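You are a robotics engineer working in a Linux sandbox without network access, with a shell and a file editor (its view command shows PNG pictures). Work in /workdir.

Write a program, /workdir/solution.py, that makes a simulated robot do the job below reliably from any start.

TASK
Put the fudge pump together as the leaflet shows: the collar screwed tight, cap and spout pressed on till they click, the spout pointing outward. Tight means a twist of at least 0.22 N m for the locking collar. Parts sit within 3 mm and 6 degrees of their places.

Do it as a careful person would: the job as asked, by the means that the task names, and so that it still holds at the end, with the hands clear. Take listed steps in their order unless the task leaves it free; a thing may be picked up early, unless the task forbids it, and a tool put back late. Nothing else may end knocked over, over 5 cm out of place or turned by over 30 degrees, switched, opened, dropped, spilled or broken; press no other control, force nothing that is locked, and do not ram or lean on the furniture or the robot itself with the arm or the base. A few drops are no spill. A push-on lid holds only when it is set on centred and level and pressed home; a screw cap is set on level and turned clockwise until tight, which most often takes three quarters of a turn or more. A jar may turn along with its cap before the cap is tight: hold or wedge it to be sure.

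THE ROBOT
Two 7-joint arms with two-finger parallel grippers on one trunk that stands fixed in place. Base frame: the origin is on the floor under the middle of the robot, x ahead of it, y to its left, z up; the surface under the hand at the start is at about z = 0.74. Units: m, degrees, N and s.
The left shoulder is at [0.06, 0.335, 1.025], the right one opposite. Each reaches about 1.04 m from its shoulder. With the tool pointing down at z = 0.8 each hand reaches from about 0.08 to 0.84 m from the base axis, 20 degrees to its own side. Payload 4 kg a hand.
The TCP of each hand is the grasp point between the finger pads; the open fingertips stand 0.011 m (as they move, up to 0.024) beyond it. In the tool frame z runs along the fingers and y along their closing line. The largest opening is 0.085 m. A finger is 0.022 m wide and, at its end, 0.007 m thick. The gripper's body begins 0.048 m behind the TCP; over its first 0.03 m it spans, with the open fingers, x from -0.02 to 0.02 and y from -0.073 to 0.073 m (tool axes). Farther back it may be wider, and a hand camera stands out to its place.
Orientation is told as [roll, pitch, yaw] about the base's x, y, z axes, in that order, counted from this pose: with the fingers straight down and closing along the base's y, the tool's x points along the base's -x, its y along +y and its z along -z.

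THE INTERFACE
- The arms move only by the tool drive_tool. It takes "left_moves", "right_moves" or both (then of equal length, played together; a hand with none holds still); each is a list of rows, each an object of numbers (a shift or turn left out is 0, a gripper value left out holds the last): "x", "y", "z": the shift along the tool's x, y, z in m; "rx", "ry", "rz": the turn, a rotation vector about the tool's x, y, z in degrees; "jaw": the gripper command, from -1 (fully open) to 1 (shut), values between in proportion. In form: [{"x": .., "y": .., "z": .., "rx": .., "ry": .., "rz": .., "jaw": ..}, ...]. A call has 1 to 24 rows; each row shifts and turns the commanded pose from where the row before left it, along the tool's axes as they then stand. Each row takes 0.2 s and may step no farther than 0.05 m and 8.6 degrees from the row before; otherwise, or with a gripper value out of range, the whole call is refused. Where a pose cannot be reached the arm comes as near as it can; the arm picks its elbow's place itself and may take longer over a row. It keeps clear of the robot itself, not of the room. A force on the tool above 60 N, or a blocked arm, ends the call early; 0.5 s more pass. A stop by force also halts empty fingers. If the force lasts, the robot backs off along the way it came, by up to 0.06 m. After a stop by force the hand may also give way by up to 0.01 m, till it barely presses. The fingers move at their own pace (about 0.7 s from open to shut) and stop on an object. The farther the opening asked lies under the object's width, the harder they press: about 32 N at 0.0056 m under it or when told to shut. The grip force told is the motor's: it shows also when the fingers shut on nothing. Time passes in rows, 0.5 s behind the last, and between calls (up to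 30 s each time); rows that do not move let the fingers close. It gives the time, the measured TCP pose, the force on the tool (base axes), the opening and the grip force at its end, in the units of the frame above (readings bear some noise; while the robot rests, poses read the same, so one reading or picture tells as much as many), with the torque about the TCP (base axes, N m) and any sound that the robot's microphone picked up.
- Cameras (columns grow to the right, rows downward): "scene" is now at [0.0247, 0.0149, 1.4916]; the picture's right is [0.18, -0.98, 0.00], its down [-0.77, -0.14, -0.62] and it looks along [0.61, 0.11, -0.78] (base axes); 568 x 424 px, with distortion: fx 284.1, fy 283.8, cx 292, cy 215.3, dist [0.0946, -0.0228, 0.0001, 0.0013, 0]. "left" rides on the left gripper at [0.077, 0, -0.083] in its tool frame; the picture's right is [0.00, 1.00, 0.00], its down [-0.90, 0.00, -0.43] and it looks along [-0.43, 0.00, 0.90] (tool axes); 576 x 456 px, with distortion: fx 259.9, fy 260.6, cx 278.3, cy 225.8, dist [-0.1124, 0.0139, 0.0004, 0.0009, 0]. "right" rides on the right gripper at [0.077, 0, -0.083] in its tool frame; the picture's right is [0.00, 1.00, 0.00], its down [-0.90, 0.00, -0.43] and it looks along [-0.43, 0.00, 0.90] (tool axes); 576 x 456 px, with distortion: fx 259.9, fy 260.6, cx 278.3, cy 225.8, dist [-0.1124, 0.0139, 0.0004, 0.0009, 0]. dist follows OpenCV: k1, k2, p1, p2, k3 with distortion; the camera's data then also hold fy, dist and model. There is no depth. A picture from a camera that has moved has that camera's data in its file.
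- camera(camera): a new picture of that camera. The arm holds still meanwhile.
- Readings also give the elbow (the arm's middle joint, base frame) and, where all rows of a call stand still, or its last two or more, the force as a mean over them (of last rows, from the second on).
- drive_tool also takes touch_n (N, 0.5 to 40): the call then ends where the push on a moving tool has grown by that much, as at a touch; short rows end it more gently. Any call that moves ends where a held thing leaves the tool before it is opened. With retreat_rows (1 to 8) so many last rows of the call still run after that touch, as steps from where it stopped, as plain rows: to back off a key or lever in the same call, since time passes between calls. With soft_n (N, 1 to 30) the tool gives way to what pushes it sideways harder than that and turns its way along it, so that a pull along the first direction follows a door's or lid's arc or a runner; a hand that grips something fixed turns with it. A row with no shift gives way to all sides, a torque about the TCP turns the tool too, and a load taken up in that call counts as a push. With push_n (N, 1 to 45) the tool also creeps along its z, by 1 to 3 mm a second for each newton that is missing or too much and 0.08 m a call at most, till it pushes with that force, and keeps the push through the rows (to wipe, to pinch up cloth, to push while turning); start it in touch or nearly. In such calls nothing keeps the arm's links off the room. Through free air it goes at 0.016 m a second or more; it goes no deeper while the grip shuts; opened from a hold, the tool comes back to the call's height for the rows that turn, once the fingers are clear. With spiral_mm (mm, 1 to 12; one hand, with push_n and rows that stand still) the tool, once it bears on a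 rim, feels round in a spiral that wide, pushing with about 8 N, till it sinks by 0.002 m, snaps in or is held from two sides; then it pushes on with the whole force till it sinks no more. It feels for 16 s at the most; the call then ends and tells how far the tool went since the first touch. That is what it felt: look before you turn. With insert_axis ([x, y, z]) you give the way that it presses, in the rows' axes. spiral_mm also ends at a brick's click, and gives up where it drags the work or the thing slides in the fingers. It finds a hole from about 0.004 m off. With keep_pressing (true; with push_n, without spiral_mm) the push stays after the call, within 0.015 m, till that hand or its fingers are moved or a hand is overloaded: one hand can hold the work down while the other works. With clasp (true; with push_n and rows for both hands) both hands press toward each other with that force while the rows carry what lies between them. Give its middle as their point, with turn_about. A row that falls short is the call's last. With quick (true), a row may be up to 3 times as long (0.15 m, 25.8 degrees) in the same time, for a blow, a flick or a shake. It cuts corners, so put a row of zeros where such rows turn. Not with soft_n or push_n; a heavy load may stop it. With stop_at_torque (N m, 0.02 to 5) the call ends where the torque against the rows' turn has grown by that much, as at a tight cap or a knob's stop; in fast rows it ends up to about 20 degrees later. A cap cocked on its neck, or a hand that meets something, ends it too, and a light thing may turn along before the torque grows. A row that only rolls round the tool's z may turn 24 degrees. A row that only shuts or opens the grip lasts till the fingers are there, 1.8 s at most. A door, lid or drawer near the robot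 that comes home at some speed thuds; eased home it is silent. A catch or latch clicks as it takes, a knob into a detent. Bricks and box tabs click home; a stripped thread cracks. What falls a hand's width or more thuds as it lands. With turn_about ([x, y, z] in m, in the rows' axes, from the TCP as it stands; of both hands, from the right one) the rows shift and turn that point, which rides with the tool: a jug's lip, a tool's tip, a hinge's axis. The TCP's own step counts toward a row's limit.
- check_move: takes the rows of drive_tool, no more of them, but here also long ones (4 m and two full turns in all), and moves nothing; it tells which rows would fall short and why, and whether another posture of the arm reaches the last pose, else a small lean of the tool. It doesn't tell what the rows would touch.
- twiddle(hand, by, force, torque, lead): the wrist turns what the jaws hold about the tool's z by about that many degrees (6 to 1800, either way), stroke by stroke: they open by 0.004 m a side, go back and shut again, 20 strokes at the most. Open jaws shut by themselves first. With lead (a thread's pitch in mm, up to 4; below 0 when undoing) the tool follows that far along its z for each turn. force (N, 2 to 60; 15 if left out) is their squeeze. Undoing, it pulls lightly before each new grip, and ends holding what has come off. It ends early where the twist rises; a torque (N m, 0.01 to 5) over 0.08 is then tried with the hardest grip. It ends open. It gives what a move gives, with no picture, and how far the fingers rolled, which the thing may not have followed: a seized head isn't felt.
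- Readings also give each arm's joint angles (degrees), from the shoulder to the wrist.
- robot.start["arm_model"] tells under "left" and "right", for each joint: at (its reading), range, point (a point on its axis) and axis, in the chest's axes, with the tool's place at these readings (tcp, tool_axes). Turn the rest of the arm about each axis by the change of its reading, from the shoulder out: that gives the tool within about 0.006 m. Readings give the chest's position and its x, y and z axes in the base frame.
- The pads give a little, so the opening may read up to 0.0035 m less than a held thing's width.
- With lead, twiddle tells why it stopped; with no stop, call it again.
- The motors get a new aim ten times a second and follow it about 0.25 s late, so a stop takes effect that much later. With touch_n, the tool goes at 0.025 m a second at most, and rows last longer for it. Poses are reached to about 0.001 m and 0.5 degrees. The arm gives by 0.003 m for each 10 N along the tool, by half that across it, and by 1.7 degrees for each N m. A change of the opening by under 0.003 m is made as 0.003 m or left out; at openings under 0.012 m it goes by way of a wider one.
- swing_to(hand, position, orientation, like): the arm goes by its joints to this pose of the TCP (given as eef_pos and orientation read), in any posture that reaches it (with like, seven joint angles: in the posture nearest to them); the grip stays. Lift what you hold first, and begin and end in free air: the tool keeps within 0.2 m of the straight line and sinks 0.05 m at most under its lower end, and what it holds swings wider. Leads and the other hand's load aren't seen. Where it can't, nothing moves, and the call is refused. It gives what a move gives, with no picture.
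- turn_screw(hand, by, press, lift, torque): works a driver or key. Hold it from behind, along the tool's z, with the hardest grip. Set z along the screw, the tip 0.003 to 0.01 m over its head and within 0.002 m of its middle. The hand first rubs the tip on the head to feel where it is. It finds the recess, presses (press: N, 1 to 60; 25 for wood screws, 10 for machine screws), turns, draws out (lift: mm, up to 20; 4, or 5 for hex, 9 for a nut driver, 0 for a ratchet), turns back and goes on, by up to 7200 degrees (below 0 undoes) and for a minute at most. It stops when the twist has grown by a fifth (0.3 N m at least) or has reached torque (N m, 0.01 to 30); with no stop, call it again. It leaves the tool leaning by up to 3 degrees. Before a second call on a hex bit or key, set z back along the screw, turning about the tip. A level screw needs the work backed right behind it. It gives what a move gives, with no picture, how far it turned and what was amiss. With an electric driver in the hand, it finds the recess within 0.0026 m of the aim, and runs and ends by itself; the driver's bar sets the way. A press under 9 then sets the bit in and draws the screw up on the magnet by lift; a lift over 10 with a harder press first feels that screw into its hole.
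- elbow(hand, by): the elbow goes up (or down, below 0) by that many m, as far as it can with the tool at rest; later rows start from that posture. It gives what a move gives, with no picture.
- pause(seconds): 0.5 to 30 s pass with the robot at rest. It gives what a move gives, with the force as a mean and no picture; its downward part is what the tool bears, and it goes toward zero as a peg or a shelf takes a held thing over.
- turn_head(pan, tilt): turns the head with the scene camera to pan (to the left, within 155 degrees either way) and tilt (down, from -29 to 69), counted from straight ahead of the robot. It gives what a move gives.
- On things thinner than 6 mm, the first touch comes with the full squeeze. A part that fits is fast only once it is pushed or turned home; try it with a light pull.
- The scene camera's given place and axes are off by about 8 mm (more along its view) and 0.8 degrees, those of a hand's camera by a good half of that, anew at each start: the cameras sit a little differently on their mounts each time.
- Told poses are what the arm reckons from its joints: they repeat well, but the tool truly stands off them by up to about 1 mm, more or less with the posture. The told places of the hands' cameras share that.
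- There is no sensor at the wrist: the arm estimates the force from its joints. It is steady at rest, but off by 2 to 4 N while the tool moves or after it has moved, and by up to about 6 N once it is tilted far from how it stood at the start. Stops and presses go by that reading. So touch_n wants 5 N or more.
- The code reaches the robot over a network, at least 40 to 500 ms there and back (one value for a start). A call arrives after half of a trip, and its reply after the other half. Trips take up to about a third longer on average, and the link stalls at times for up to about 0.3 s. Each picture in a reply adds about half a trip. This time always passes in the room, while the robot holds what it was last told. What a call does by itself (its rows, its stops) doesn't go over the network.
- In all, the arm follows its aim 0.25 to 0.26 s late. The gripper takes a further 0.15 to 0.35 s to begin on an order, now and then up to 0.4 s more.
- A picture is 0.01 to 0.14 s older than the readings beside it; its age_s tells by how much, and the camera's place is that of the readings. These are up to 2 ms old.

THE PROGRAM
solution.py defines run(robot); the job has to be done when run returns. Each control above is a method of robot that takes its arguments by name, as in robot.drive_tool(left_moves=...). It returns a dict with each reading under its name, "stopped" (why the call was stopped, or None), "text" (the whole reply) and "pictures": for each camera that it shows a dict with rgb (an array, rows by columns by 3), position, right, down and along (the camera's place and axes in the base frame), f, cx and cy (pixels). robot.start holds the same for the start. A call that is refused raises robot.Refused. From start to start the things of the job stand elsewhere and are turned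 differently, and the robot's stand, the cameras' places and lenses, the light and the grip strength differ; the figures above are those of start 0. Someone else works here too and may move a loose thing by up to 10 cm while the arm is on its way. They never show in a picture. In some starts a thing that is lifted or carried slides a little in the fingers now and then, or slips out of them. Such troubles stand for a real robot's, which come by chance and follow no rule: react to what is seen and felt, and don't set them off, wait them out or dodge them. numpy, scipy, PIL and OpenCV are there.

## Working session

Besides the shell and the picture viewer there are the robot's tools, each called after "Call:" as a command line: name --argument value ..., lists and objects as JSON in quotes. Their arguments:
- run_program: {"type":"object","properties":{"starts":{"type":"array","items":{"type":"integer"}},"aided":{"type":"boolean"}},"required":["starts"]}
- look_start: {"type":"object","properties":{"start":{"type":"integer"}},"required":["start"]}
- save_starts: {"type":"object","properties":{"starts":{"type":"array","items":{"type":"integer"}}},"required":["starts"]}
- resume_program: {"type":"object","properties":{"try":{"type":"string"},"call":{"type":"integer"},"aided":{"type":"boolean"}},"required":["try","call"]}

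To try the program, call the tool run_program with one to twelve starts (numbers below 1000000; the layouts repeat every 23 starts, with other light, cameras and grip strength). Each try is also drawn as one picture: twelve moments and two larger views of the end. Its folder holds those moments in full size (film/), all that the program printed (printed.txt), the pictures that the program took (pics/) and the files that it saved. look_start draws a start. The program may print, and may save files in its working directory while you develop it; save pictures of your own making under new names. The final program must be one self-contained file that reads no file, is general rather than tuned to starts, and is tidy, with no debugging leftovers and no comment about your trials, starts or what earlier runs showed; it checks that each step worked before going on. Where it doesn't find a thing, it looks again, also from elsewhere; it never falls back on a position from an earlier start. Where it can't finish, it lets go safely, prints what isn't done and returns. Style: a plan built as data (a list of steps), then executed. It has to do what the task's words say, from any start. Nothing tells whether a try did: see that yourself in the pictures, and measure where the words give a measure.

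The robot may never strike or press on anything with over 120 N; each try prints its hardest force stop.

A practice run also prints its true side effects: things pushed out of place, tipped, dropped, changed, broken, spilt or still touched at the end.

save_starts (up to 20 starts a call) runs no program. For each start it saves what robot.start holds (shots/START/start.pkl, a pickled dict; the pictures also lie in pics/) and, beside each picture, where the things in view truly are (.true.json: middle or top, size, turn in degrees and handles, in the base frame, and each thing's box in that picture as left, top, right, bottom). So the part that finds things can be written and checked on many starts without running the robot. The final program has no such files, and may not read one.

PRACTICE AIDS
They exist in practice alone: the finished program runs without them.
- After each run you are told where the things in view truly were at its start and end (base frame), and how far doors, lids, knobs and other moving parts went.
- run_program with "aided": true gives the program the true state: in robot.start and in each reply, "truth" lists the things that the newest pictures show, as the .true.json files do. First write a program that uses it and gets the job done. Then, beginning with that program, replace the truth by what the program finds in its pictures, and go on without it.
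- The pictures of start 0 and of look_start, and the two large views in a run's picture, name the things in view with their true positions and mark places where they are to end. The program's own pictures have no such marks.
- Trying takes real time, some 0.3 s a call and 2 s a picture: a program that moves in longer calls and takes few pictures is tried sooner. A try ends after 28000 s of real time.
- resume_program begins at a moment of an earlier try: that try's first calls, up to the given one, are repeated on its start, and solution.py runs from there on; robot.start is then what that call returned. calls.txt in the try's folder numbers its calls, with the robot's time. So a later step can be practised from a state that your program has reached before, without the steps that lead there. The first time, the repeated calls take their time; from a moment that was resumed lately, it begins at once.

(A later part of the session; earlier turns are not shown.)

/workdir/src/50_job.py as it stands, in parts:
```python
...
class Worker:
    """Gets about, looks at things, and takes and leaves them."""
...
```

```bash
cd /workdir && sed -n 300,500p runs/034_start4001/calls.txt | tr '\n' ';' | cut -c1-6000; ls runs/034_start4001/pics | grep png | sed -n 38,75p | tr '\n' ' '
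```

```text
300 458.8 s pause;301 463.1 s drive_tool;302 464.3 s pause;303 465.2 s drive_tool;304 466.5 s pause;305 467.8 s drive_tool;306 469.0 s pause;307 470.7 s drive_tool;308 471.9 s pause;309 473.2 s swing_to;310 477.3 s swing_to;311 478.9 s swing_to;312 480.1 s pause;313 482.0 s drive_tool;314 483.2 s pause;315 484.4 s pause;316 484.6 s camera;317 486.5 s swing_to;318 487.7 s pause;319 488.9 s pause;320 489.1 s camera;321 490.9 s swing_to;322 492.1 s pause;323 493.3 s pause;324 493.5 s camera;325 495.2 s pause;326 508.5 s swing_to;327 509.7 s pause;328 510.9 s pause;329 511.1 s camera;330 513.5 s swing_to;331 516.0 s swing_to;332 517.2 s pause;333 518.4 s pause;334 518.6 s camera;335 520.2 s swing_to;336 522.5 s swing_to;337 523.6 s swing_to;338 524.8 s pause;339 526.0 s pause;340 526.2 s camera;341 531.0 s drive_tool;342 532.2 s pause;343 533.5 s swing_to;344 538.2 s swing_to;345 542.8 s swing_to;346 544.7 s swing_to;347 545.9 s pause;348 547.1 s pause;349 547.2 s camera;350 549.4 s drive_tool;351 550.6 s pause;352 552.3 s drive_tool;353 553.5 s pause;354 554.8 s drive_tool;355 556.0 s pause;356 557.3 s drive_tool;357 558.5 s pause;358 559.7 s pause;359 561.0 s drive_tool;360 562.2 s pause;361 575.8 s pause;362 577.3 s swing_to;363 581.9 s swing_to;364 586.6 s swing_to;365 587.7 s swing_to;366 588.9 s pause;367 590.6 s drive_tool;368 591.7 s pause;369 592.9 s pause;370 593.1 s camera;371 594.3 s swing_to;372 596.2 s swing_to;373 597.3 s swing_to;374 598.5 s pause;375 599.7 s pause;376 599.9 s camera;377 601.1 s swing_to;378 602.7 s swing_to;379 603.8 s pause;380 605.0 s pause;381 605.2 s camera;382 611.5 s drive_tool;383 612.9 s pause;384 620.0 s swing_to;385 621.5 s swing_to;386 622.6 s pause;387 623.9 s pause;388 624.0 s camera;389 626.1 s drive_tool;390 627.4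 s pause;391 629.0 s drive_tool;392 630.2 s pause;393 631.5 s drive_tool;394 632.7 s pause;395 634.3 s drive_tool;396 635.5 s pause;397 638.1 s swing_to;398 641.6 s swing_to;399 642.9 s swing_to;400 644.0 s pause;401 645.2 s pause;402 645.5 s camera;403 647.0 s drive_tool;404 648.1 s pause;405 649.0 s drive_tool;406 650.2 s pause;407 651.4 s pause;408 651.6 s camera;409 652.8 s drive_tool;410 654.0 s pause;411 655.5 s drive_tool;412 656.7 s pause;413 657.9 s pause;414 658.1 s camera;415 659.2 s drive_tool;416 660.4 s pause;417 661.3 s drive_tool;418 662.5 s pause;419 663.3 s drive_tool;420 664.5 s pause;421 665.4 s drive_tool;422 666.6 s pause;423 669.1 s drive_tool;424 670.3 s pause;425 671.2 s drive_tool;426 672.4 s pause;427 673.7 s drive_tool;428 674.9 s pause;429 676.7 s drive_tool;430 677.9 s pause;431 682.8 s swing_to;432 683.8 s swing_to;433 685.0 s pause;434 686.7 s drive_tool;435 687.9 s pause;436 689.0 s pause;437 689.2 s camera;438 691.2 s swing_to;439 692.6 s pause;440 693.8 s pause;441 694.0 s camera;442 695.9 s swing_to;443 697.1 s pause;444 698.3 s pause;445 698.5 s camera;446 701.8 s pause;447 703.6 s swing_to;448 704.8 s pause;449 705.9 s pause;450 706.1 s camera;451 708.0 s swing_to;452 709.2 s pause;453 710.3 s pause;454 710.6 s camera;455 712.4 s swing_to;456 713.6 s pause;457 714.8 s pause;458 715.0 s camera;459 718.9 s swing_to;460 720.1 s pause;461 721.3 s pause;462 721.5 s camera;463 723.5 s swing_to;464 724.8 s pause;465 726.0 s pause;466 726.1 s camera;467 728.0 s swing_to;468 729.2 s pause;469 730.4 s pause;470 730.6 s camera;471 736.3 s swing_to;472 738.4 s swing_to;473 739.6 s pause;474 742.3 s swing_to;475 743.5 s pause;476 744.7 s pause;477 744.9 s camera;478 746.8 s swing_to;479 748.0 s pause;480 749.2 s pause;481 749.4 s camera;482 751.3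 s swing_to;483 752.5 s pause;484 753.7 s pause;485 753.9 s camera;486 759.7 s drive_tool;487 760.9 s pause;488 763.3 s swing_to;489 765.5 s swing_to;490 766.8 s pause;491 771.3 s swing_to;492 776.0 s swing_to;493 777.0 s swing_to;494 778.2 s pause;495 779.5 s pause;496 779.6 s camera;497 781.7 s drive_tool;498 782.9 s pause;499 784.6 s drive_tool;500 785.8 s pause;
1095_left.png 1099_left.png 1103_left.png 1108_left.png 1112_left.png 1116_left.png 1123_right.png 1127_right.png 1132_right.png 1136_right.png 1140_right.png 1144_right.png 1148_right.png 1157_right.png 1165_right.png 1174_left.png 1178_left.png 1183_left.png 1188_left.png 1192_left.png 1196_left.png 1203_right.png 1207_right.png 1211_right.png 1215_right.png 1219_right.png 121_left.png 1223_right.png 1227_right.png 1232_right.png 1238_right.png 1247_left.png 1251_left.png 1255_left.png 1260_left.png 1264_left.png 1268_left.png 1275_right.png 
```

```bash
cd /workdir && cat > dev/mont.py <<'E'
import sys,glob,cv2,numpy as np
d=sys.argv[1]; ims=[]
for n in sys.argv[2:]:
    f=[p for p in glob.glob(f'runs/{d}/pics/*.png') if int(p.split('/')[-1].split('_')[0])==int(n)][0]
    im=cv2.resize(cv2.imread(f),(576,456)); cv2.putText(im,n,(5,20),0,0.7,(0,0,255),2); ims.append(im)
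while len(ims)%3: ims.append(0*ims[0])
cv2.imwrite('pics/v.png',np.vstack([np.hstack(ims[i:i+3]) for i in range(0,len(ims),3)]))
E
python dev/mont.py 034_start4001 388 402 408 414 437 441 445 477 496
```

```text
Traceback (most recent call last):
  File "/workdir/dev/mont.py", line 4, in <module>
    f=[p for p in glob.glob(f'runs/{d}/pics/*.png') if int(p.split('/')[-1].split('_')[0])==int(n)][0]
      ~~~~~~~~~~~~~~~~~~~~~~~~~~~~~~~~~~~~~~~~~~~~~~~~~~~~~~~~~~~~~~~~~~~~~~~~~~~~~~~~~~~~~~~~~~~~~^^^
IndexError: list index out of range
```

```bash
cd /workdir && ls runs/034_start4001/pics | grep png | sort -n | sed -n 35,80p | tr '\n' ' '; cat runs/034_start4001/pics/1095_left.json | head -c 1500
```

```text
298_left.png 302_left.png 310_left.png 326_left.png 330_left.png 355_left.png 360_left.png 364_left.png 369_left.png 375_left.png 381_left.png 391_left.png 413_left.png 419_left.png 424_left.png 432_left.png 447_left.png 453_left.png 459_left.png 483_left.png 487_left.png 491_left.png 496_left.png 500_left.png 504_left.png 509_left.png 513_left.png 517_left.png 524_right.png 528_right.png 532_right.png 544_left.png 565_left.png 569_left.png 573_left.png 578_left.png 582_left.png 586_left.png 594_right.png 598_right.png 602_right.png 606_right.png 610_right.png 614_right.png 623_left.png 627_left.png {"position": [0.4372, 0.1595, 1.0931], "right": [0.0002, -1.0, 0.0008], "down": [-0.9623, 0.0, 0.2721], "along": [-0.2721, -0.0009, -0.9623], "f": 259.9, "cx": 278.3, "cy": 225.8, "fy": 260.6, "dist": [-0.1124, 0.0139, 0.0004, 0.0009, 0], "model": "radial", "age_s": 0.023}
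```

```bash
cd /workdir && python dev/mont.py 034_start4001 432 447 453 459 483 487 491 524 544
```

```text
(no output)
```

View /workdir/pics/v.png

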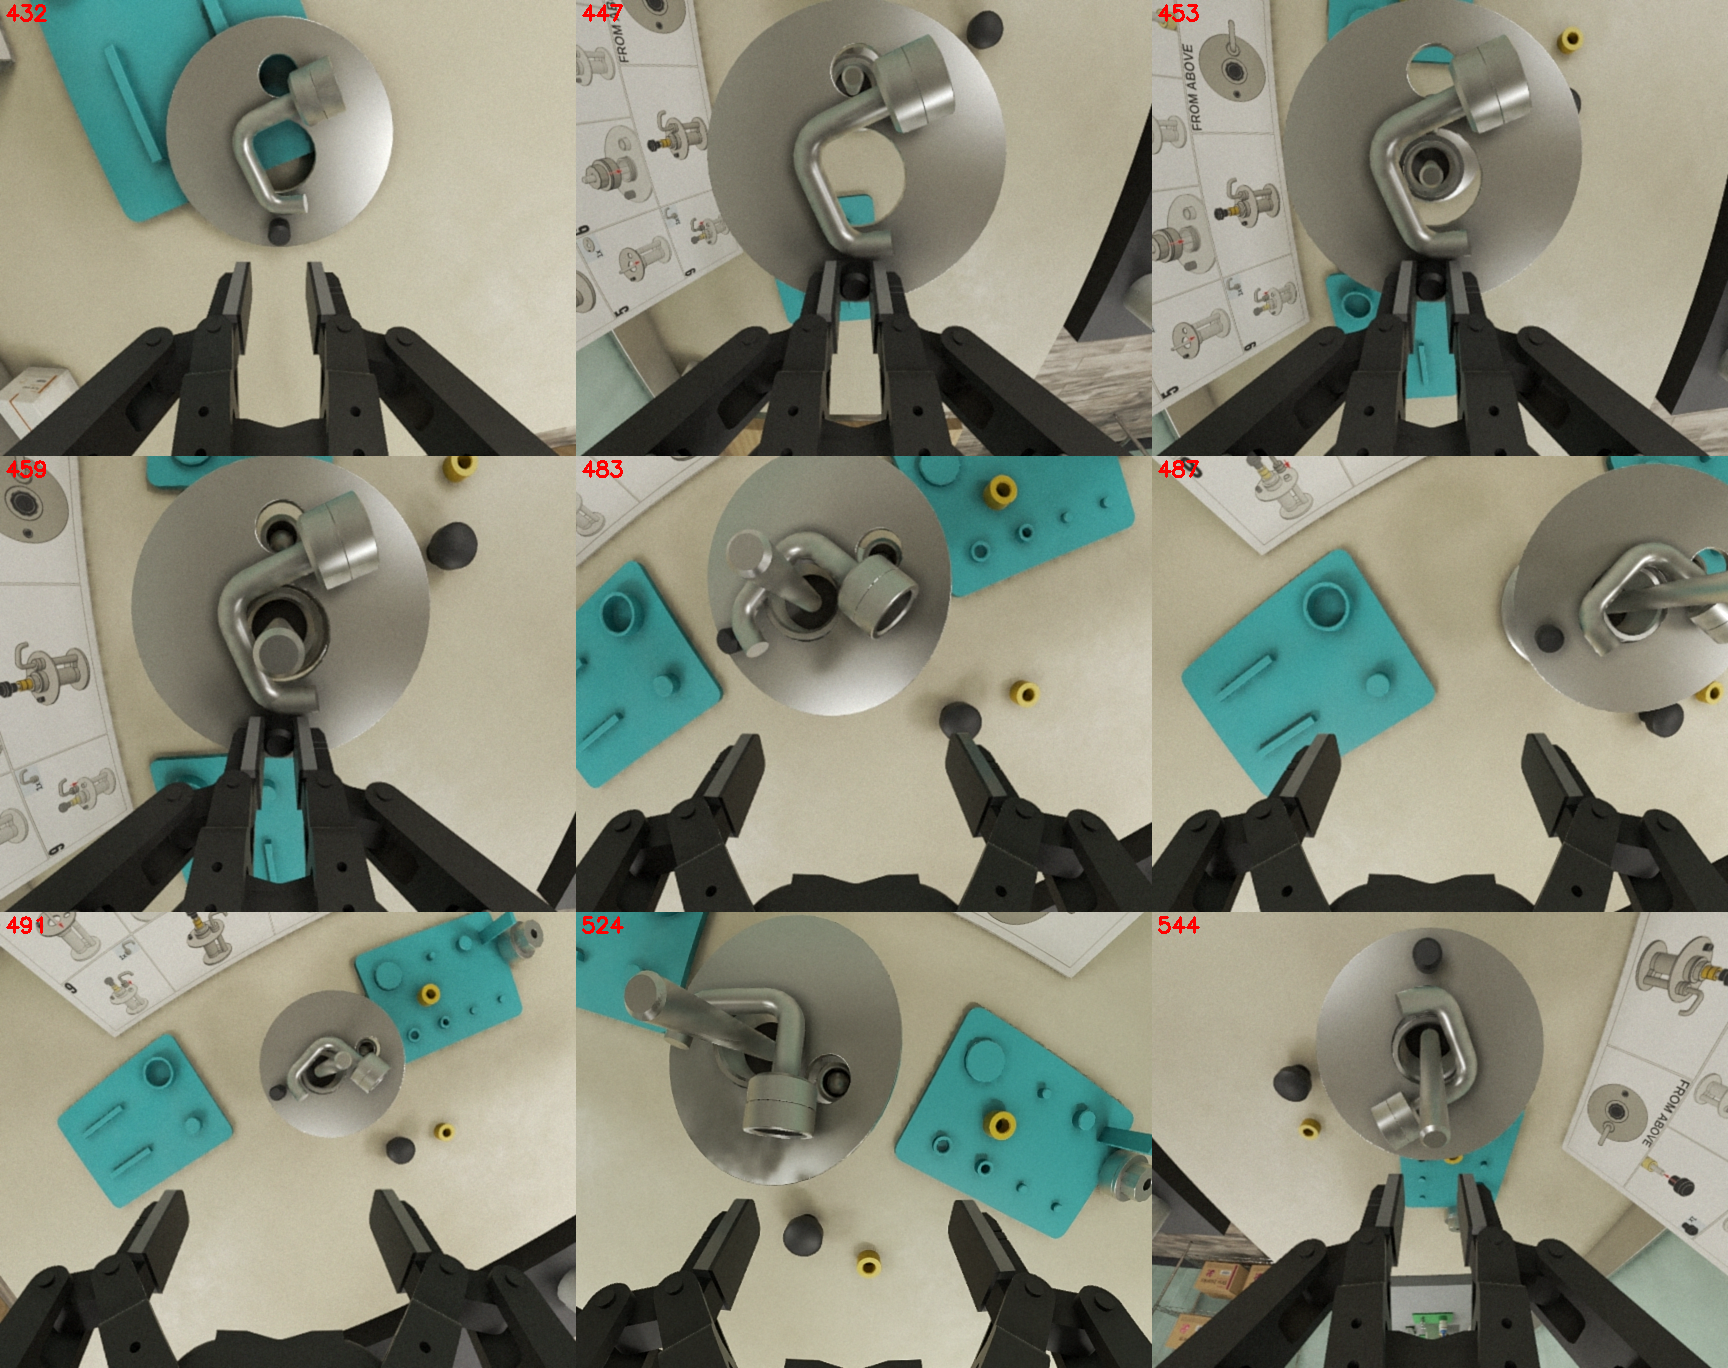

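```bash
cd /workdir && python dev/mont.py 034_start4001 369 375 381 391 413 419
```

```text
(no output)
```

View /workdir/pics/v.png

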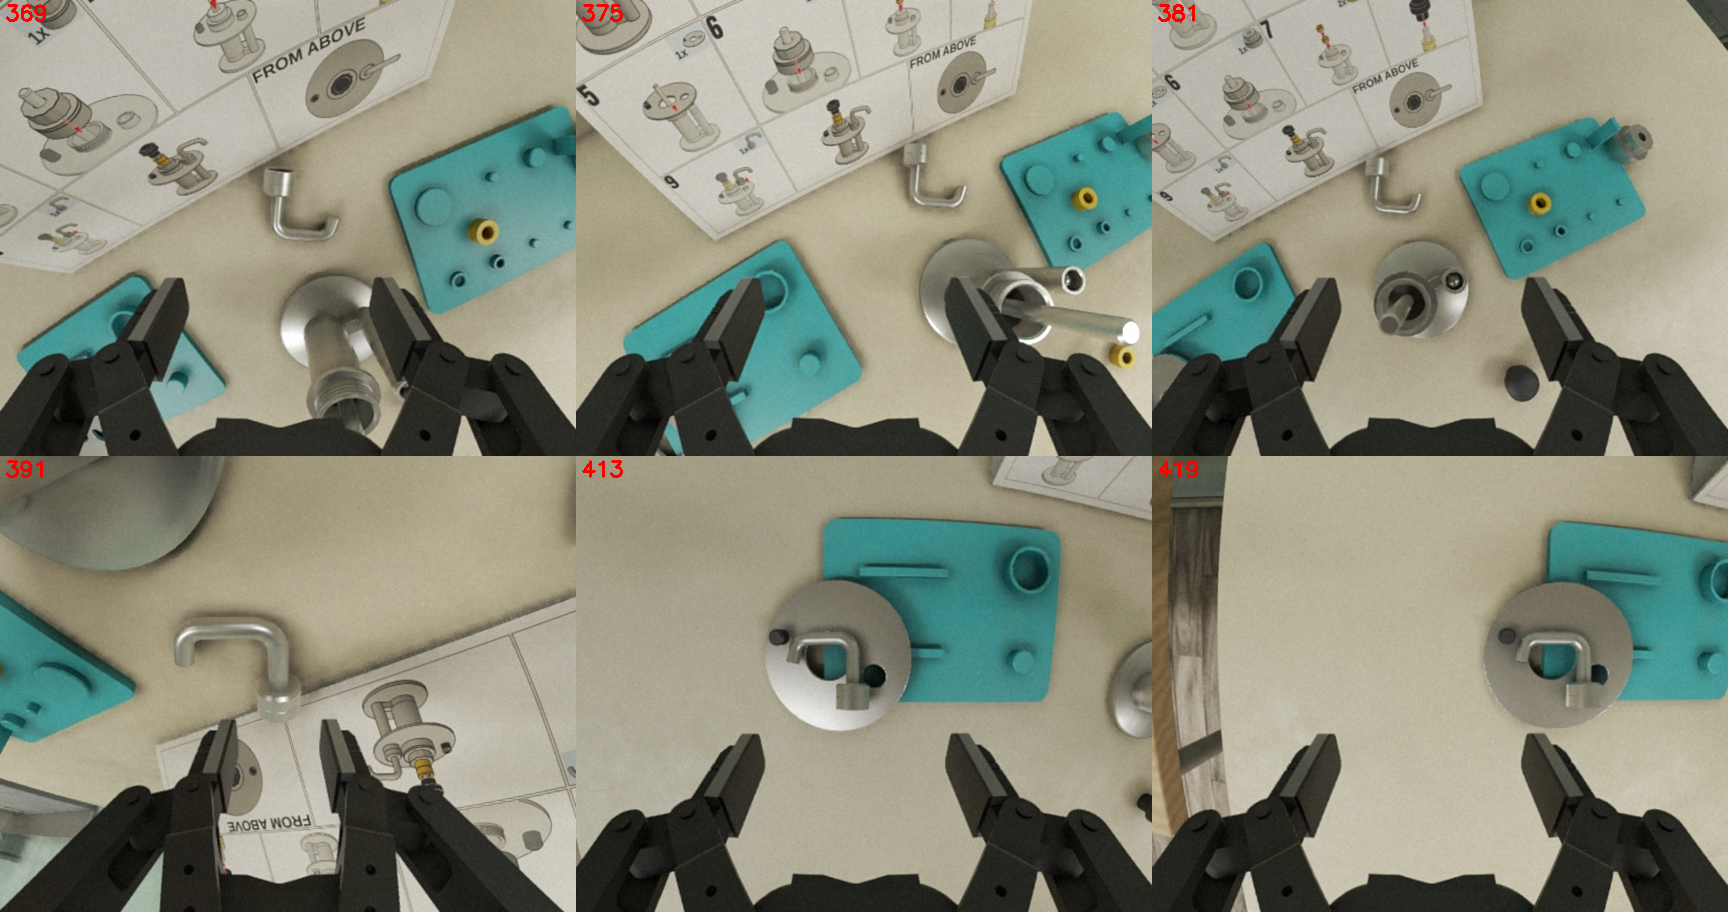

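```bash
cd /workdir && cp solution.py dev/final_034.py && cat dev/build.py && cat dev/load.py && cat dev/p1.py | head -60
```

```text
import glob,sys,pickle,numpy as np
# build.py [final] | [STOP=..] [TRIES=..] [RESUME=run:step-prefix]
s='\n\n\n'.join(open(f).read().strip('\n') for f in sorted(glob.glob('/workdir/src/*.py')))+'\n'
o=dict(a.split('=',1) for a in sys.argv[1:] if '=' in a)
def stream(f):
    with open(f,'rb') as h:
        while True:
            try: yield pickle.load(h)
            except EOFError: return
if 'final' not in sys.argv:
    R=None
    if 'RESUME' in o:
        run,pre=o['RESUME'].split(':'); R=[x for x in stream(f'/workdir/runs/{run}/states.pkl') if x['step'].startswith(pre)][0]
        R['poses']={k:None if v is None else v.tolist() for k,v in R['poses'].items()}; R['mounts']=[m.tolist() for m in R['mounts']]; print('resume at call',R['n'])
    s+=open('/workdir/dev/devtail.py').read()+f"\nSTOP={o.get('STOP','')!r}\nTRIES={o.get('TRIES',10)}\nRESUME={R!r}\n"
open('/workdir/solution.py','w').write(s); compile(s,'solution.py','exec'); print(s.count('\n'),'lines')
import glob,pickle,time,sys
for f in sorted(glob.glob('/workdir/src/*.py')): exec(compile(open(f).read(),f,'exec'))
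np.set_printoptions(precision=2,suppress=True,linewidth=200)
sys.path.insert(0,'/workdir/dev')
from mont import mont
def rpy2R(o): return Rotation.from_euler('xyz',o,degrees=True).as_matrix()@np.diag([-1.,1,-1])
def logviews(run,start,mode='eef'):
    L=[e for e in pickle.load(open(f'/workdir/runs/{run}/log.pkl','rb')) if e[1]!='scene']
    M={}
    for h in('left','right'):
        ps=[e[2] for e in L if e[1]==h and e[4][h+'_gripper_width']>.0845]
        if len(ps)<3: ps=[pickle.load(open(f'/workdir/shots/{start}/start.pkl','rb'))['pictures'][h]]
        M[h]=calibrated_mount(ps[:8])
    out=[]
    for n,c,p,t,r in L:
        T=frame(rpy2R(r[c+'_orientation']),r[c+'_eef_pos']) if mode=='eef' else frame(np.c_[p['right'],p['down'],p['along']],p['position'])@inverse(MOUNT)
        v=View(p,T,M[c],r[c+'_gripper_width']); v.rgb=p['rgb']; v.truth=t or []; v.side=c; v.w=r[c+'_gripper_width']; out.append(v)
    return out,M
def draw(v,items,X0=None,half=.05,size=420,mask=False):
    im=np.ascontiguousarray(v.rgb[...,::-1]).copy()
    if mask: im[~v.free]=im[~v.free]*.7+np.array([60,0,60])
    if X0 is None: c=v.rgb.shape[1]/2+.5j*v.rgb.shape[0]; s=size/v.rgb.shape[1]; wh=(size,int(v.rgb.shape[0]*s))
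    else:
        l=carry(inverse(v.pose),np.array([X0])); c=v.lens.pixels(l)[0]; s=size/2/(half/l[0,2]*260); wh=(size,size)
    o=wh[0]/2+.5j*wh[1]
    im=cv2.warpAffine(im,np.array([[-s,0,o.real+s*c.real],[0,-s,o.imag+s*c.imag]]),wh,flags=cv2.INTER_CUBIC)
    for sh,pose in items:
        rel=inverse(v.pose)@pose; P,_=sh.outline(inverse(rel)[:3,3]); q=v.lens.pixels(carry(rel,P)); q=q[v.at(~v.hand,q)]
        for u in o-s*(q-c): cv2.circle(im,(int(u.real*8),int(u.imag*8)),9,(0,0,255),-1,cv2.LINE_AA,3)
    return im
NAMES={'large valve ball':'BALL','small valve ball':'BALL','pump spring':'SPRING','pump plunger':'PLUNGER','pump cover':'COVER','portion ring':'RING','locking collar':'COLLAR','plunger cap':'CAP','pump spout':'SPOUT','pump body':'BODY','fudge pump leaflet':'LEAFLET','large drying board':'LARGE_BOARD','small drying board':'SMALL_BOARD'}
def tcentre(t):
    return np.array({'pump spout':(.024,0,.035)}.get(t['name'],(0,0,t['size'][2]/2)))
def tposes(t):
    """candidate poses from a truth entry"""
    c=tcentre(t)
    if t['name']=='fudge pump leaflet':
        R=turn(Z,t['yaw']+90); return frame(R,np.r_[t['centre'][:2],TABLE]-R@(.0965,0,0))[None]
    if t['tilt']<1 or 'ball' in t['name']: R=turn(Z,t['yaw'])[None]
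    else:
        R=np.array([turn(turn(Z,a)@X,t['tilt'])@turn(Z,b) for a in range(0,360,6) for b in (range(0,360,6) if t['name'] in('pump spout','pump cover') else [0])])
        if t['name'] in('pump spout','pump cover'): R=R[np.abs(wrapped(heading(R[:,:,0])-t['yaw']))<6]
    return frame(R,np.array(t['centre'])-R@c)
def tfit(t,views):
    sh=globals()[NAMES[t['name']]]; P=tposes(t)
    p=P[np.argmax(likeness(sh,P,views,1.5))] if len(P)>1 else P[0]
    return sh,p
def fscore(sh,pose,views,blur=1.):
    tot=n=0
    for v in views:
        if not hasattr(v,'ev'): v.ev={}
        k=(sh.colour,blur)
        if k not in v.ev: v.ev[k]=v.evidence(sh.colour,blur)
        rel=inverse(v.pose)@pose; P,T=sh.outline(inverse(rel)[:3,3]); px,nm=v.lens.edges(carry(rel,P),T@rel[:3,:3].T)
        f=sampled(v.ev[k],px[None])[0]; n2=nm*nm
        tot+=(f[:,0]*n2.real+f[:,1]*n2.imag).sum(); n+=f[:,3].sum()
    return tot/(n+1)
def near(V,c,n):
    c=np.array(c)
    d=[np.linalg.norm(v.pose[:3,3]-c) if v.at(~v.hand,v.lens.pixels(carry(inverse(v.pose),c[None])))[0] and carry(inverse(v.pose),c[None])[0,2]>.03 else 9 for v in V]
    return [V[i] for i in np.argsort(d)[:n] if d[i]<9]
def stream(f):
    with open(f,'rb') as h:
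        while True:
            try: yield pickle.load(h)
            except EOFError: return
def looks(run):
    L=list(stream(f'/workdir/runs/{run}/looks.pkl'))
    for e in L: e['pic']['rgb']=cv2.imdecode(e['pic']['rgb'],1)
    return L
def mkview(e,mount=None):
    v=View(e['pic'],e['tool'],e['mount'] if mount is None else mount,e['w']); v.rgb=e['pic']['rgb']; v.truth=e['truth'] or []; v.side=e['side']; v.e=e; return v
def surveyviews(L):
    M={h:calibrated_mount([e['pic'] for e in L[:12] if e['side']==h]) for h in('left','right')}
    return [mkview(e,M[e['side']]) for e in L[:12]],M
def rss():
    return [int(re.search(k+r':\s+(\d+)',s).group(1))//1024 for k in('VmRSS','VmHWM')]
TN={'body':'pump body','cover':'pump cover','cap':'plunger cap','collar':'locking collar','plunger':'pump plunger','spout':'pump spout','spring':'pump spring','small board':'small drying board','large board':'large drying board'}
def alltruth(L):
    out=[]
    for e in L[::-1]:
        for t in e['truth'] or []:
            if not any(u['name']==t['name'] and (t['name']!='portion ring' or np.linalg.norm(np.subtract(u['centre'],t['centre']))<.01) for u in out): out.append(t)
    return out
def err(th,T,pose=None):
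    pose=th.pose if pose is None else pose
    ts=[t for t in T if t['name']==TN.get(th.name) or ('ball' in th.name and 'ball' in t['name']) or (th.name.endswith(' ring') and 'portion' in t['name'])]
    if pose is None or not ts: return None
    def d(t): return (carry(pose,np.array([(.024,0,.035) if 'spout' in t['name'] else (0,0,.008) if 'ball' in t['name'] else (0,0,t['size'][2]/2)]))[0]-t['centre'])*1000
    t=min(ts,key=lambda t:np.linalg.norm(d(t)))
    return np.r_[d(t),tilt(pose),t['tilt'],wrapped(heading(pose[:3,0])-t['yaw'])]
exec(open('/workdir/dev/load.py').read())
class R:
    class Refused(Exception): pass
def setarm(arm,joints,w=None):
    T=arm.forward(joints[None])[0][0]; h=arm.side
    arm.reply=dict(arm.reply); arm.reply.update({h+'_joint angles':joints,h+'_eef_pos':T[:3,3],h+'_orientation':Rotation.from_matrix(T[:3,:3]@arm.DOWN).as_euler('xyz',degrees=True)})
    if w is not None: arm.reply[h+'_gripper_width']=w
def go(job,arm,goal,swivel,tag):
    try: way=job.planner.route(arm,goal,swivel)
    except Setback as e: print('    ROUTE FAIL',tag,e); way=[arm.solve(goal[None],swivel)[0][0]]
    d=np.abs(np.diff(np.r_[[arm.joints],way],axis=0)).max(1).sum(); setarm(arm,way[-1]); return d
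def jump(arm,goal,swivel,w=None): setarm(arm,arm.solve(goal[None],swivel)[0][0],w)
def desc(c,handle,pose):
    h=inverse(c.tool)@pose
    return f'{c.arm.side[0]} c{c.cost:.1f} sw{c.swivel} w{handle.width} lean {np.degrees(np.arctan2(h[0,2],-h[2,2])):.0f} brg {heading(c.tool[:3,0]+c.tool[:3,2]):.0f} tilt {180-tilt(c.tool):.0f}'
def mk(n):
    r=R(); r.start=pickle.load(open(f'/workdir/shots/{n}/start.pkl','rb')); job=Fitter(r,inventory()); P=pickle.load(open(f'/workdir/dev/poses/{n}.pkl','rb'))
    for t in job.scene.things: t.pose=P['poses'][t.name]
    return job
def transfer(job,part,f,goalf,tag):
    pl=job.planner; c,handle,part.pose=f; arm=c.arm; tl=tilt(part.pose)
    deg=go(job,arm,backed(c.tool,STANDOFF+.01),c.swivel,'pre '+part.name); jump(arm,raised(c.tool,.03),c.swivel,handle.width*MM)
    arm.load,arm.handle,arm.held=part,handle,inverse(c.tool)@part.pose
    goal=goalf(part,handle,arm.held); p=pl.placing(arm,part,handle,arm.held,goal)
    if tag or c.cost+p.cost>(6 if tl>60 and part.name!='spout' else 4): print('  ',part.name,tag,desc(*f),f'ptilt {tl:.0f} | place c{p.cost:.1f} sw{p.swivel} brg {heading(p.tool[:3,0]+p.tool[:3,2]):.0f}',(goal.poses[p.index][:3,3],tilt(goal.poses[p.index]).round()) if tag else '')
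    deg+=go(job,arm,stood_back(raised(goal.poses[p.index],goal.rise)@inverse(arm.held)),p.swivel,'carry '+part.name)
    part.pose=goal.poses[p.index]; arm.load=None; jump(arm,backed(part.pose@inverse(arm.held),STANDOFF),p.swivel,handle.width*MM+SLACK)
    return deg
def views(job,point,skip,n,st=False):
    vs=job.planner.viewpoints(point,skip,n,st)
    if len(vs)<n or max(v.cost for v in vs)>4.5: print('    VIEWS',skip[0].name,[round(v.cost,1) for v in vs])
    return sum(go(job,v.arm,v.tool,v.swivel,'view '+skip[0].name) for v in vs)
def aside(job,part):
    f=job.planner.picking(part,True)
    if not f: print('  ',part.name,'CANNOT',part.place,tilt(part.pose)); return False
    transfer(job,part,f,job.planner.table_goal,'VIA'); return True
def whole(job):
    pl=job.planner; t0=time.time(); deg=0
    for what,name,actions in PLAN[1:]:
        if not name:
            job.inspect=lambda p:None; job.move_aside=lambda p:aside(job,p); job.make_room(); continue
        part=job.scene.named[name]
        if 'other' in what: part.seat=SMALL_VALVE[0]
        seat=part.seat
        for rounds in range(4):
            deg+=views(job,part.place,[part],3); f=pl.picking(part)
            if f: deg+=transfer(job,part,f,pl.seat_goal,''); break
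            if not aside(job,part): break
        if 'tighten' in actions:
            handle=part.handles[0]; opening, yaws = handle.width * MM + 6 * MM, np.arange(0.0, 360, 15); stroke=120
            grip = backed(frame(leaning(0, 0), (handle.span[0] + 1) * MM * Z), fingertip(opening))
            stations = [job.on_seat(part, seat.end, yaws - turned) @ grip for turned in (0, stroke / 2, stroke)]
            costs = pl.crowding(stations[0], opening, [part])
            c = cheapest(pl.options(job.arms, [raised(stations[0], 0.025), *stations], costs))
            if c.cost>2: print('  tighten',c.cost,np.isfinite(costs).sum())
        if name=='spout' and f:
            centre=job.on_seat(part,seat.end); off=wrapped(heading(part.pose[:3,0])-heading(centre[:3,0]))
            for o in (off,0):
                try: c,t,p=job.spout_grip(part,o,-np.clip(o,-65,65)); print(f'   turn {o:.0f} c{c.cost:.1f}',c.arm.side,p,end='')
                except Setback: print('   turn',o,'FAIL',end='')
```

```bash
cd /workdir && ls runs/034_start4008/pics | grep png | sort -n | tail -40 | tr '\n' ' '; echo; ls runs/034_start4010/pics | grep png | sort -n | sed -n 30,80p | tr '\n' ' '; echo;  ls runs/034_start4000/pics | grep png | sort -n | sed -n 30,80p | tr '\n' ' '
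```

```text
916_right.png 924_right.png 939_right.png 949_right.png 975_left.png 980_left.png 984_left.png 995_right.png 999_right.png 1004_right.png 1013_right.png 1029_right.png 1033_right.png 1056_right.png 1060_right.png 1087_right.png 1105_right.png 1109_right.png 1113_right.png 1120_right.png 1136_right.png 1140_right.png 1157_right.png 1165_right.png 1192_right.png 1210_right.png 1214_right.png 1218_right.png 1225_right.png 1245_right.png 1255_right.png 1280_right.png 1285_right.png 1289_right.png 1322_left.png 1327_left.png 1334_left.png 1366_right.png 1372_right.png 1381_right.png 
222_right.png 234_left.png 249_left.png 270_left.png 275_left.png 279_left.png 284_left.png 296_right.png 320_right.png 324_right.png 350_right.png 354_right.png 380_right.png 400_left.png 404_left.png 409_left.png 420_right.png 438_right.png 442_right.png 466_right.png 476_right.png 483_right.png 494_left.png 498_left.png 502_left.png 509_left.png 524_left.png 528_left.png 542_left.png 565_left.png 569_left.png 573_left.png 583_right.png 587_right.png 594_right.png 602_right.png 623_right.png 627_right.png 653_left.png 669_left.png 688_left.png 702_left.png 721_left.png 739_left.png 760_left.png 778_left.png 799_left.png 815_left.png 843_left.png 847_left.png 851_left.png 
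225_left.png 236_right.png 252_right.png 277_left.png 282_left.png 286_left.png 291_left.png 298_left.png 315_left.png 324_left.png 347_left.png 351_left.png 355_left.png 362_left.png 366_left.png 371_left.png 383_left.png 402_left.png 406_left.png 421_left.png 439_left.png 450_left.png 460_left.png 483_left.png 488_left.png 492_left.png 503_right.png 507_right.png 511_right.png 521_left.png 539_left.png 543_left.png 569_left.png 584_left.png 598_left.png 615_left.png 629_left.png 646_left.png 665_left.png 683_left.png 700_left.png 727_left.png 731_left.png 735_left.png 743_right.png 747_right.png 754_right.png 766_left.png 785_left.png 791_left.png 810_left.png 
```

```bash
cd /workdir && cat >> dev/devtail.py <<'E'
_co=Worker.carry_over
def _co2(self,arm,goal):
    with open('carry.pkl','ab') as f: _pk.dump(dict(n=_ST['n'],side=arm.side,load=arm.load.name,handle=arm.load.handles.index(arm.handle),held=arm.held,joints=arm.joints,w=arm.opening,poses={t.name:t.pose for t in self.scene.things},goal=(goal.poses,goal.costs,goal.rise),whim=self.planner.whim),f)
    return _co(self,arm,goal)
Worker.carry_over=_co2
E
python dev/build.py TRIES=6
```

```text
1922 lines
```

Call:
run_program --starts '[4001,4008,4010]' --aided true

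```text
start 4001: the program ran to its end; ended at 1711 s after 1077 calls; force stops 0; side effects: none; picture: runs/035_start4001/film.png
truly, at the start (base frame, m): large valve ball middle [0.585, 0.094, 0.749], turned 9.0 degrees; pump spring middle [0.464, -0.006, 0.765], turned -109.0 degrees; pump plunger middle [0.493, 0.103, 0.799], turned -162.0 degrees; pump cover middle [0.644, 0.353, 0.761], turned -106.0 degrees; portion ring middle [0.493, -0.147, 0.747], turned 172.0 degrees; portion ring middle [0.68, -0.191, 0.755], turned -109.0 degrees; small valve ball middle [0.58, -0.392, 0.747], turned -87.0 degrees; locking collar middle [0.697, -0.357, 0.762], turned 139.0 degrees; plunger cap middle [0.504, -0.07, 0.757], turned -116.0 degrees; pump spout middle [0.779, -0.034, 0.751], turned -121.0 degrees; pump body middle [0.65, -0.012, 0.798], turned -90.0 degrees; small drying board middle [0.684, -0.227, 0.772], turned -92.0 degrees; large drying board middle [0.697, 0.252, 0.751], turned -84.0 degrees
truly, at the end (base frame, m): pump plunger middle [0.654, 0.003, 0.871], turned 119.0 degrees; pump cover middle [0.654, -0.003, 0.849], turned -93.0 degrees; portion ring middle [0.654, 0.003, 0.899], turned -172.0 degrees; portion ring middle [0.655, 0.003, 0.885], turned 160.0 degrees; small valve ball middle [0.652, -0.042, 0.841], turned -169.0 degrees; locking collar middle [0.654, 0.004, 0.861], turned 93.0 degrees; plunger cap middle [0.654, 0.003, 0.932], turned 150.0 degrees; pump spout middle [0.651, -0.066, 0.879], turned -93.0 degrees
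The pump is put together.

start 4008: the program ran to its end; ended at 1973 s after 1192 calls; force stops 0; side effects: none; picture: runs/035_start4008/film.png
truly, at the start (base frame, m): large valve ball middle [0.652, -0.291, 0.757], turned 115.0 degrees; pump spring middle [0.828, 0.132, 0.765], turned 79.0 degrees; pump plunger middle [0.604, 0.015, 0.799], turned 25.0 degrees; pump cover middle [0.607, 0.347, 0.758], turned 104.0 degrees; portion ring middle [0.613, -0.132, 0.752], turned -112.0 degrees; portion ring middle [0.559, -0.104, 0.747], turned -167.0 degrees; small valve ball middle [0.657, -0.244, 0.755], turned 23.0 degrees; locking collar middle [0.851, -0.194, 0.757], turned 5.0 degrees; plunger cap middle [0.608, -0.343, 0.757], turned -87.0 degrees; pump spout middle [0.705, -0.261, 0.759], turned -55.0 degrees; pump body middle [0.7, 0.038, 0.798], turned -90.0 degrees; large drying board middle [0.712, 0.313, 0.751], turned -82.0 degrees; small drying board middle [0.7, -0.195, 0.772], turned -90.0 degrees
truly, at the end (base frame, m): pump cover middle [0.704, 0.043, 0.849], turned -91.0 degrees; portion ring middle [0.704, 0.049, 0.899], turned -87.0 degrees; portion ring middle [0.704, 0.049, 0.885], turned -161.0 degrees; locking collar middle [0.704, 0.049, 0.861], turned 29.0 degrees; plunger cap middle [0.704, 0.05, 0.932], turned -136.0 degrees; pump spout middle [0.703, -0.021, 0.879], turned -91.0 degrees
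screw the collar on tight: the fingers did not shut on the collar as they should
press the spout on, pointing outward: the spout stopped 7.4 mm short of its seat
The pump is put together.

start 4010: the program ran to its end; ended at 1968 s after 1050 calls; force stops 0; side effects: none; picture: runs/035_start4010/film.png
truly, at the start (base frame, m): large valve ball middle [0.555, 0.078, 0.749], turned -144.0 degrees; pump spring middle [0.501, 0.028, 0.765], turned -72.0 degrees; pump plunger middle [0.415, 0.228, 0.752], turned -105.0 degrees; pump cover middle [0.614, 0.289, 0.765], turned 72.0 degrees; portion ring middle [0.497, -0.06, 0.747], turned 144.0 degrees; portion ring middle [0.549, -0.041, 0.747], turned 162.0 degrees; small valve ball middle [0.598, 0.077, 0.747], turned 149.0 degrees; locking collar middle [0.767, -0.065, 0.757], turned 121.0 degrees; plunger cap middle [0.539, -0.429, 0.757], turned 178.0 degrees; pump spout middle [0.75, -0.332, 0.754], turned -75.0 degrees; large drying board middle [0.602, 0.26, 0.751], turned -111.0 degrees; pump body middle [0.65, -0.012, 0.798], turned -90.0 degrees; small drying board middle [0.65, -0.245, 0.772], turned -90.0 degrees
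truly, at the end (base frame, m): pump plunger middle [0.659, 0.011, 0.871], turned 126.0 degrees; pump cover middle [0.658, 0.005, 0.849], turned -102.0 degrees; portion ring middle [0.66, 0.012, 0.899], turned 156.0 degrees; portion ring middle [0.66, 0.012, 0.885], turned -2.0 degrees; small valve ball middle [0.65, -0.033, 0.841], turned 82.0 degrees; locking collar middle [0.66, 0.012, 0.861], turned 80.0 degrees; plunger cap middle [0.659, 0.011, 0.932], turned -96.0 degrees; pump spout middle [0.645, -0.057, 0.879], turned -103.0 degrees; large drying board middle [0.602, 0.26, 0.751], turned -111.0 degrees
The pump is put together.
```

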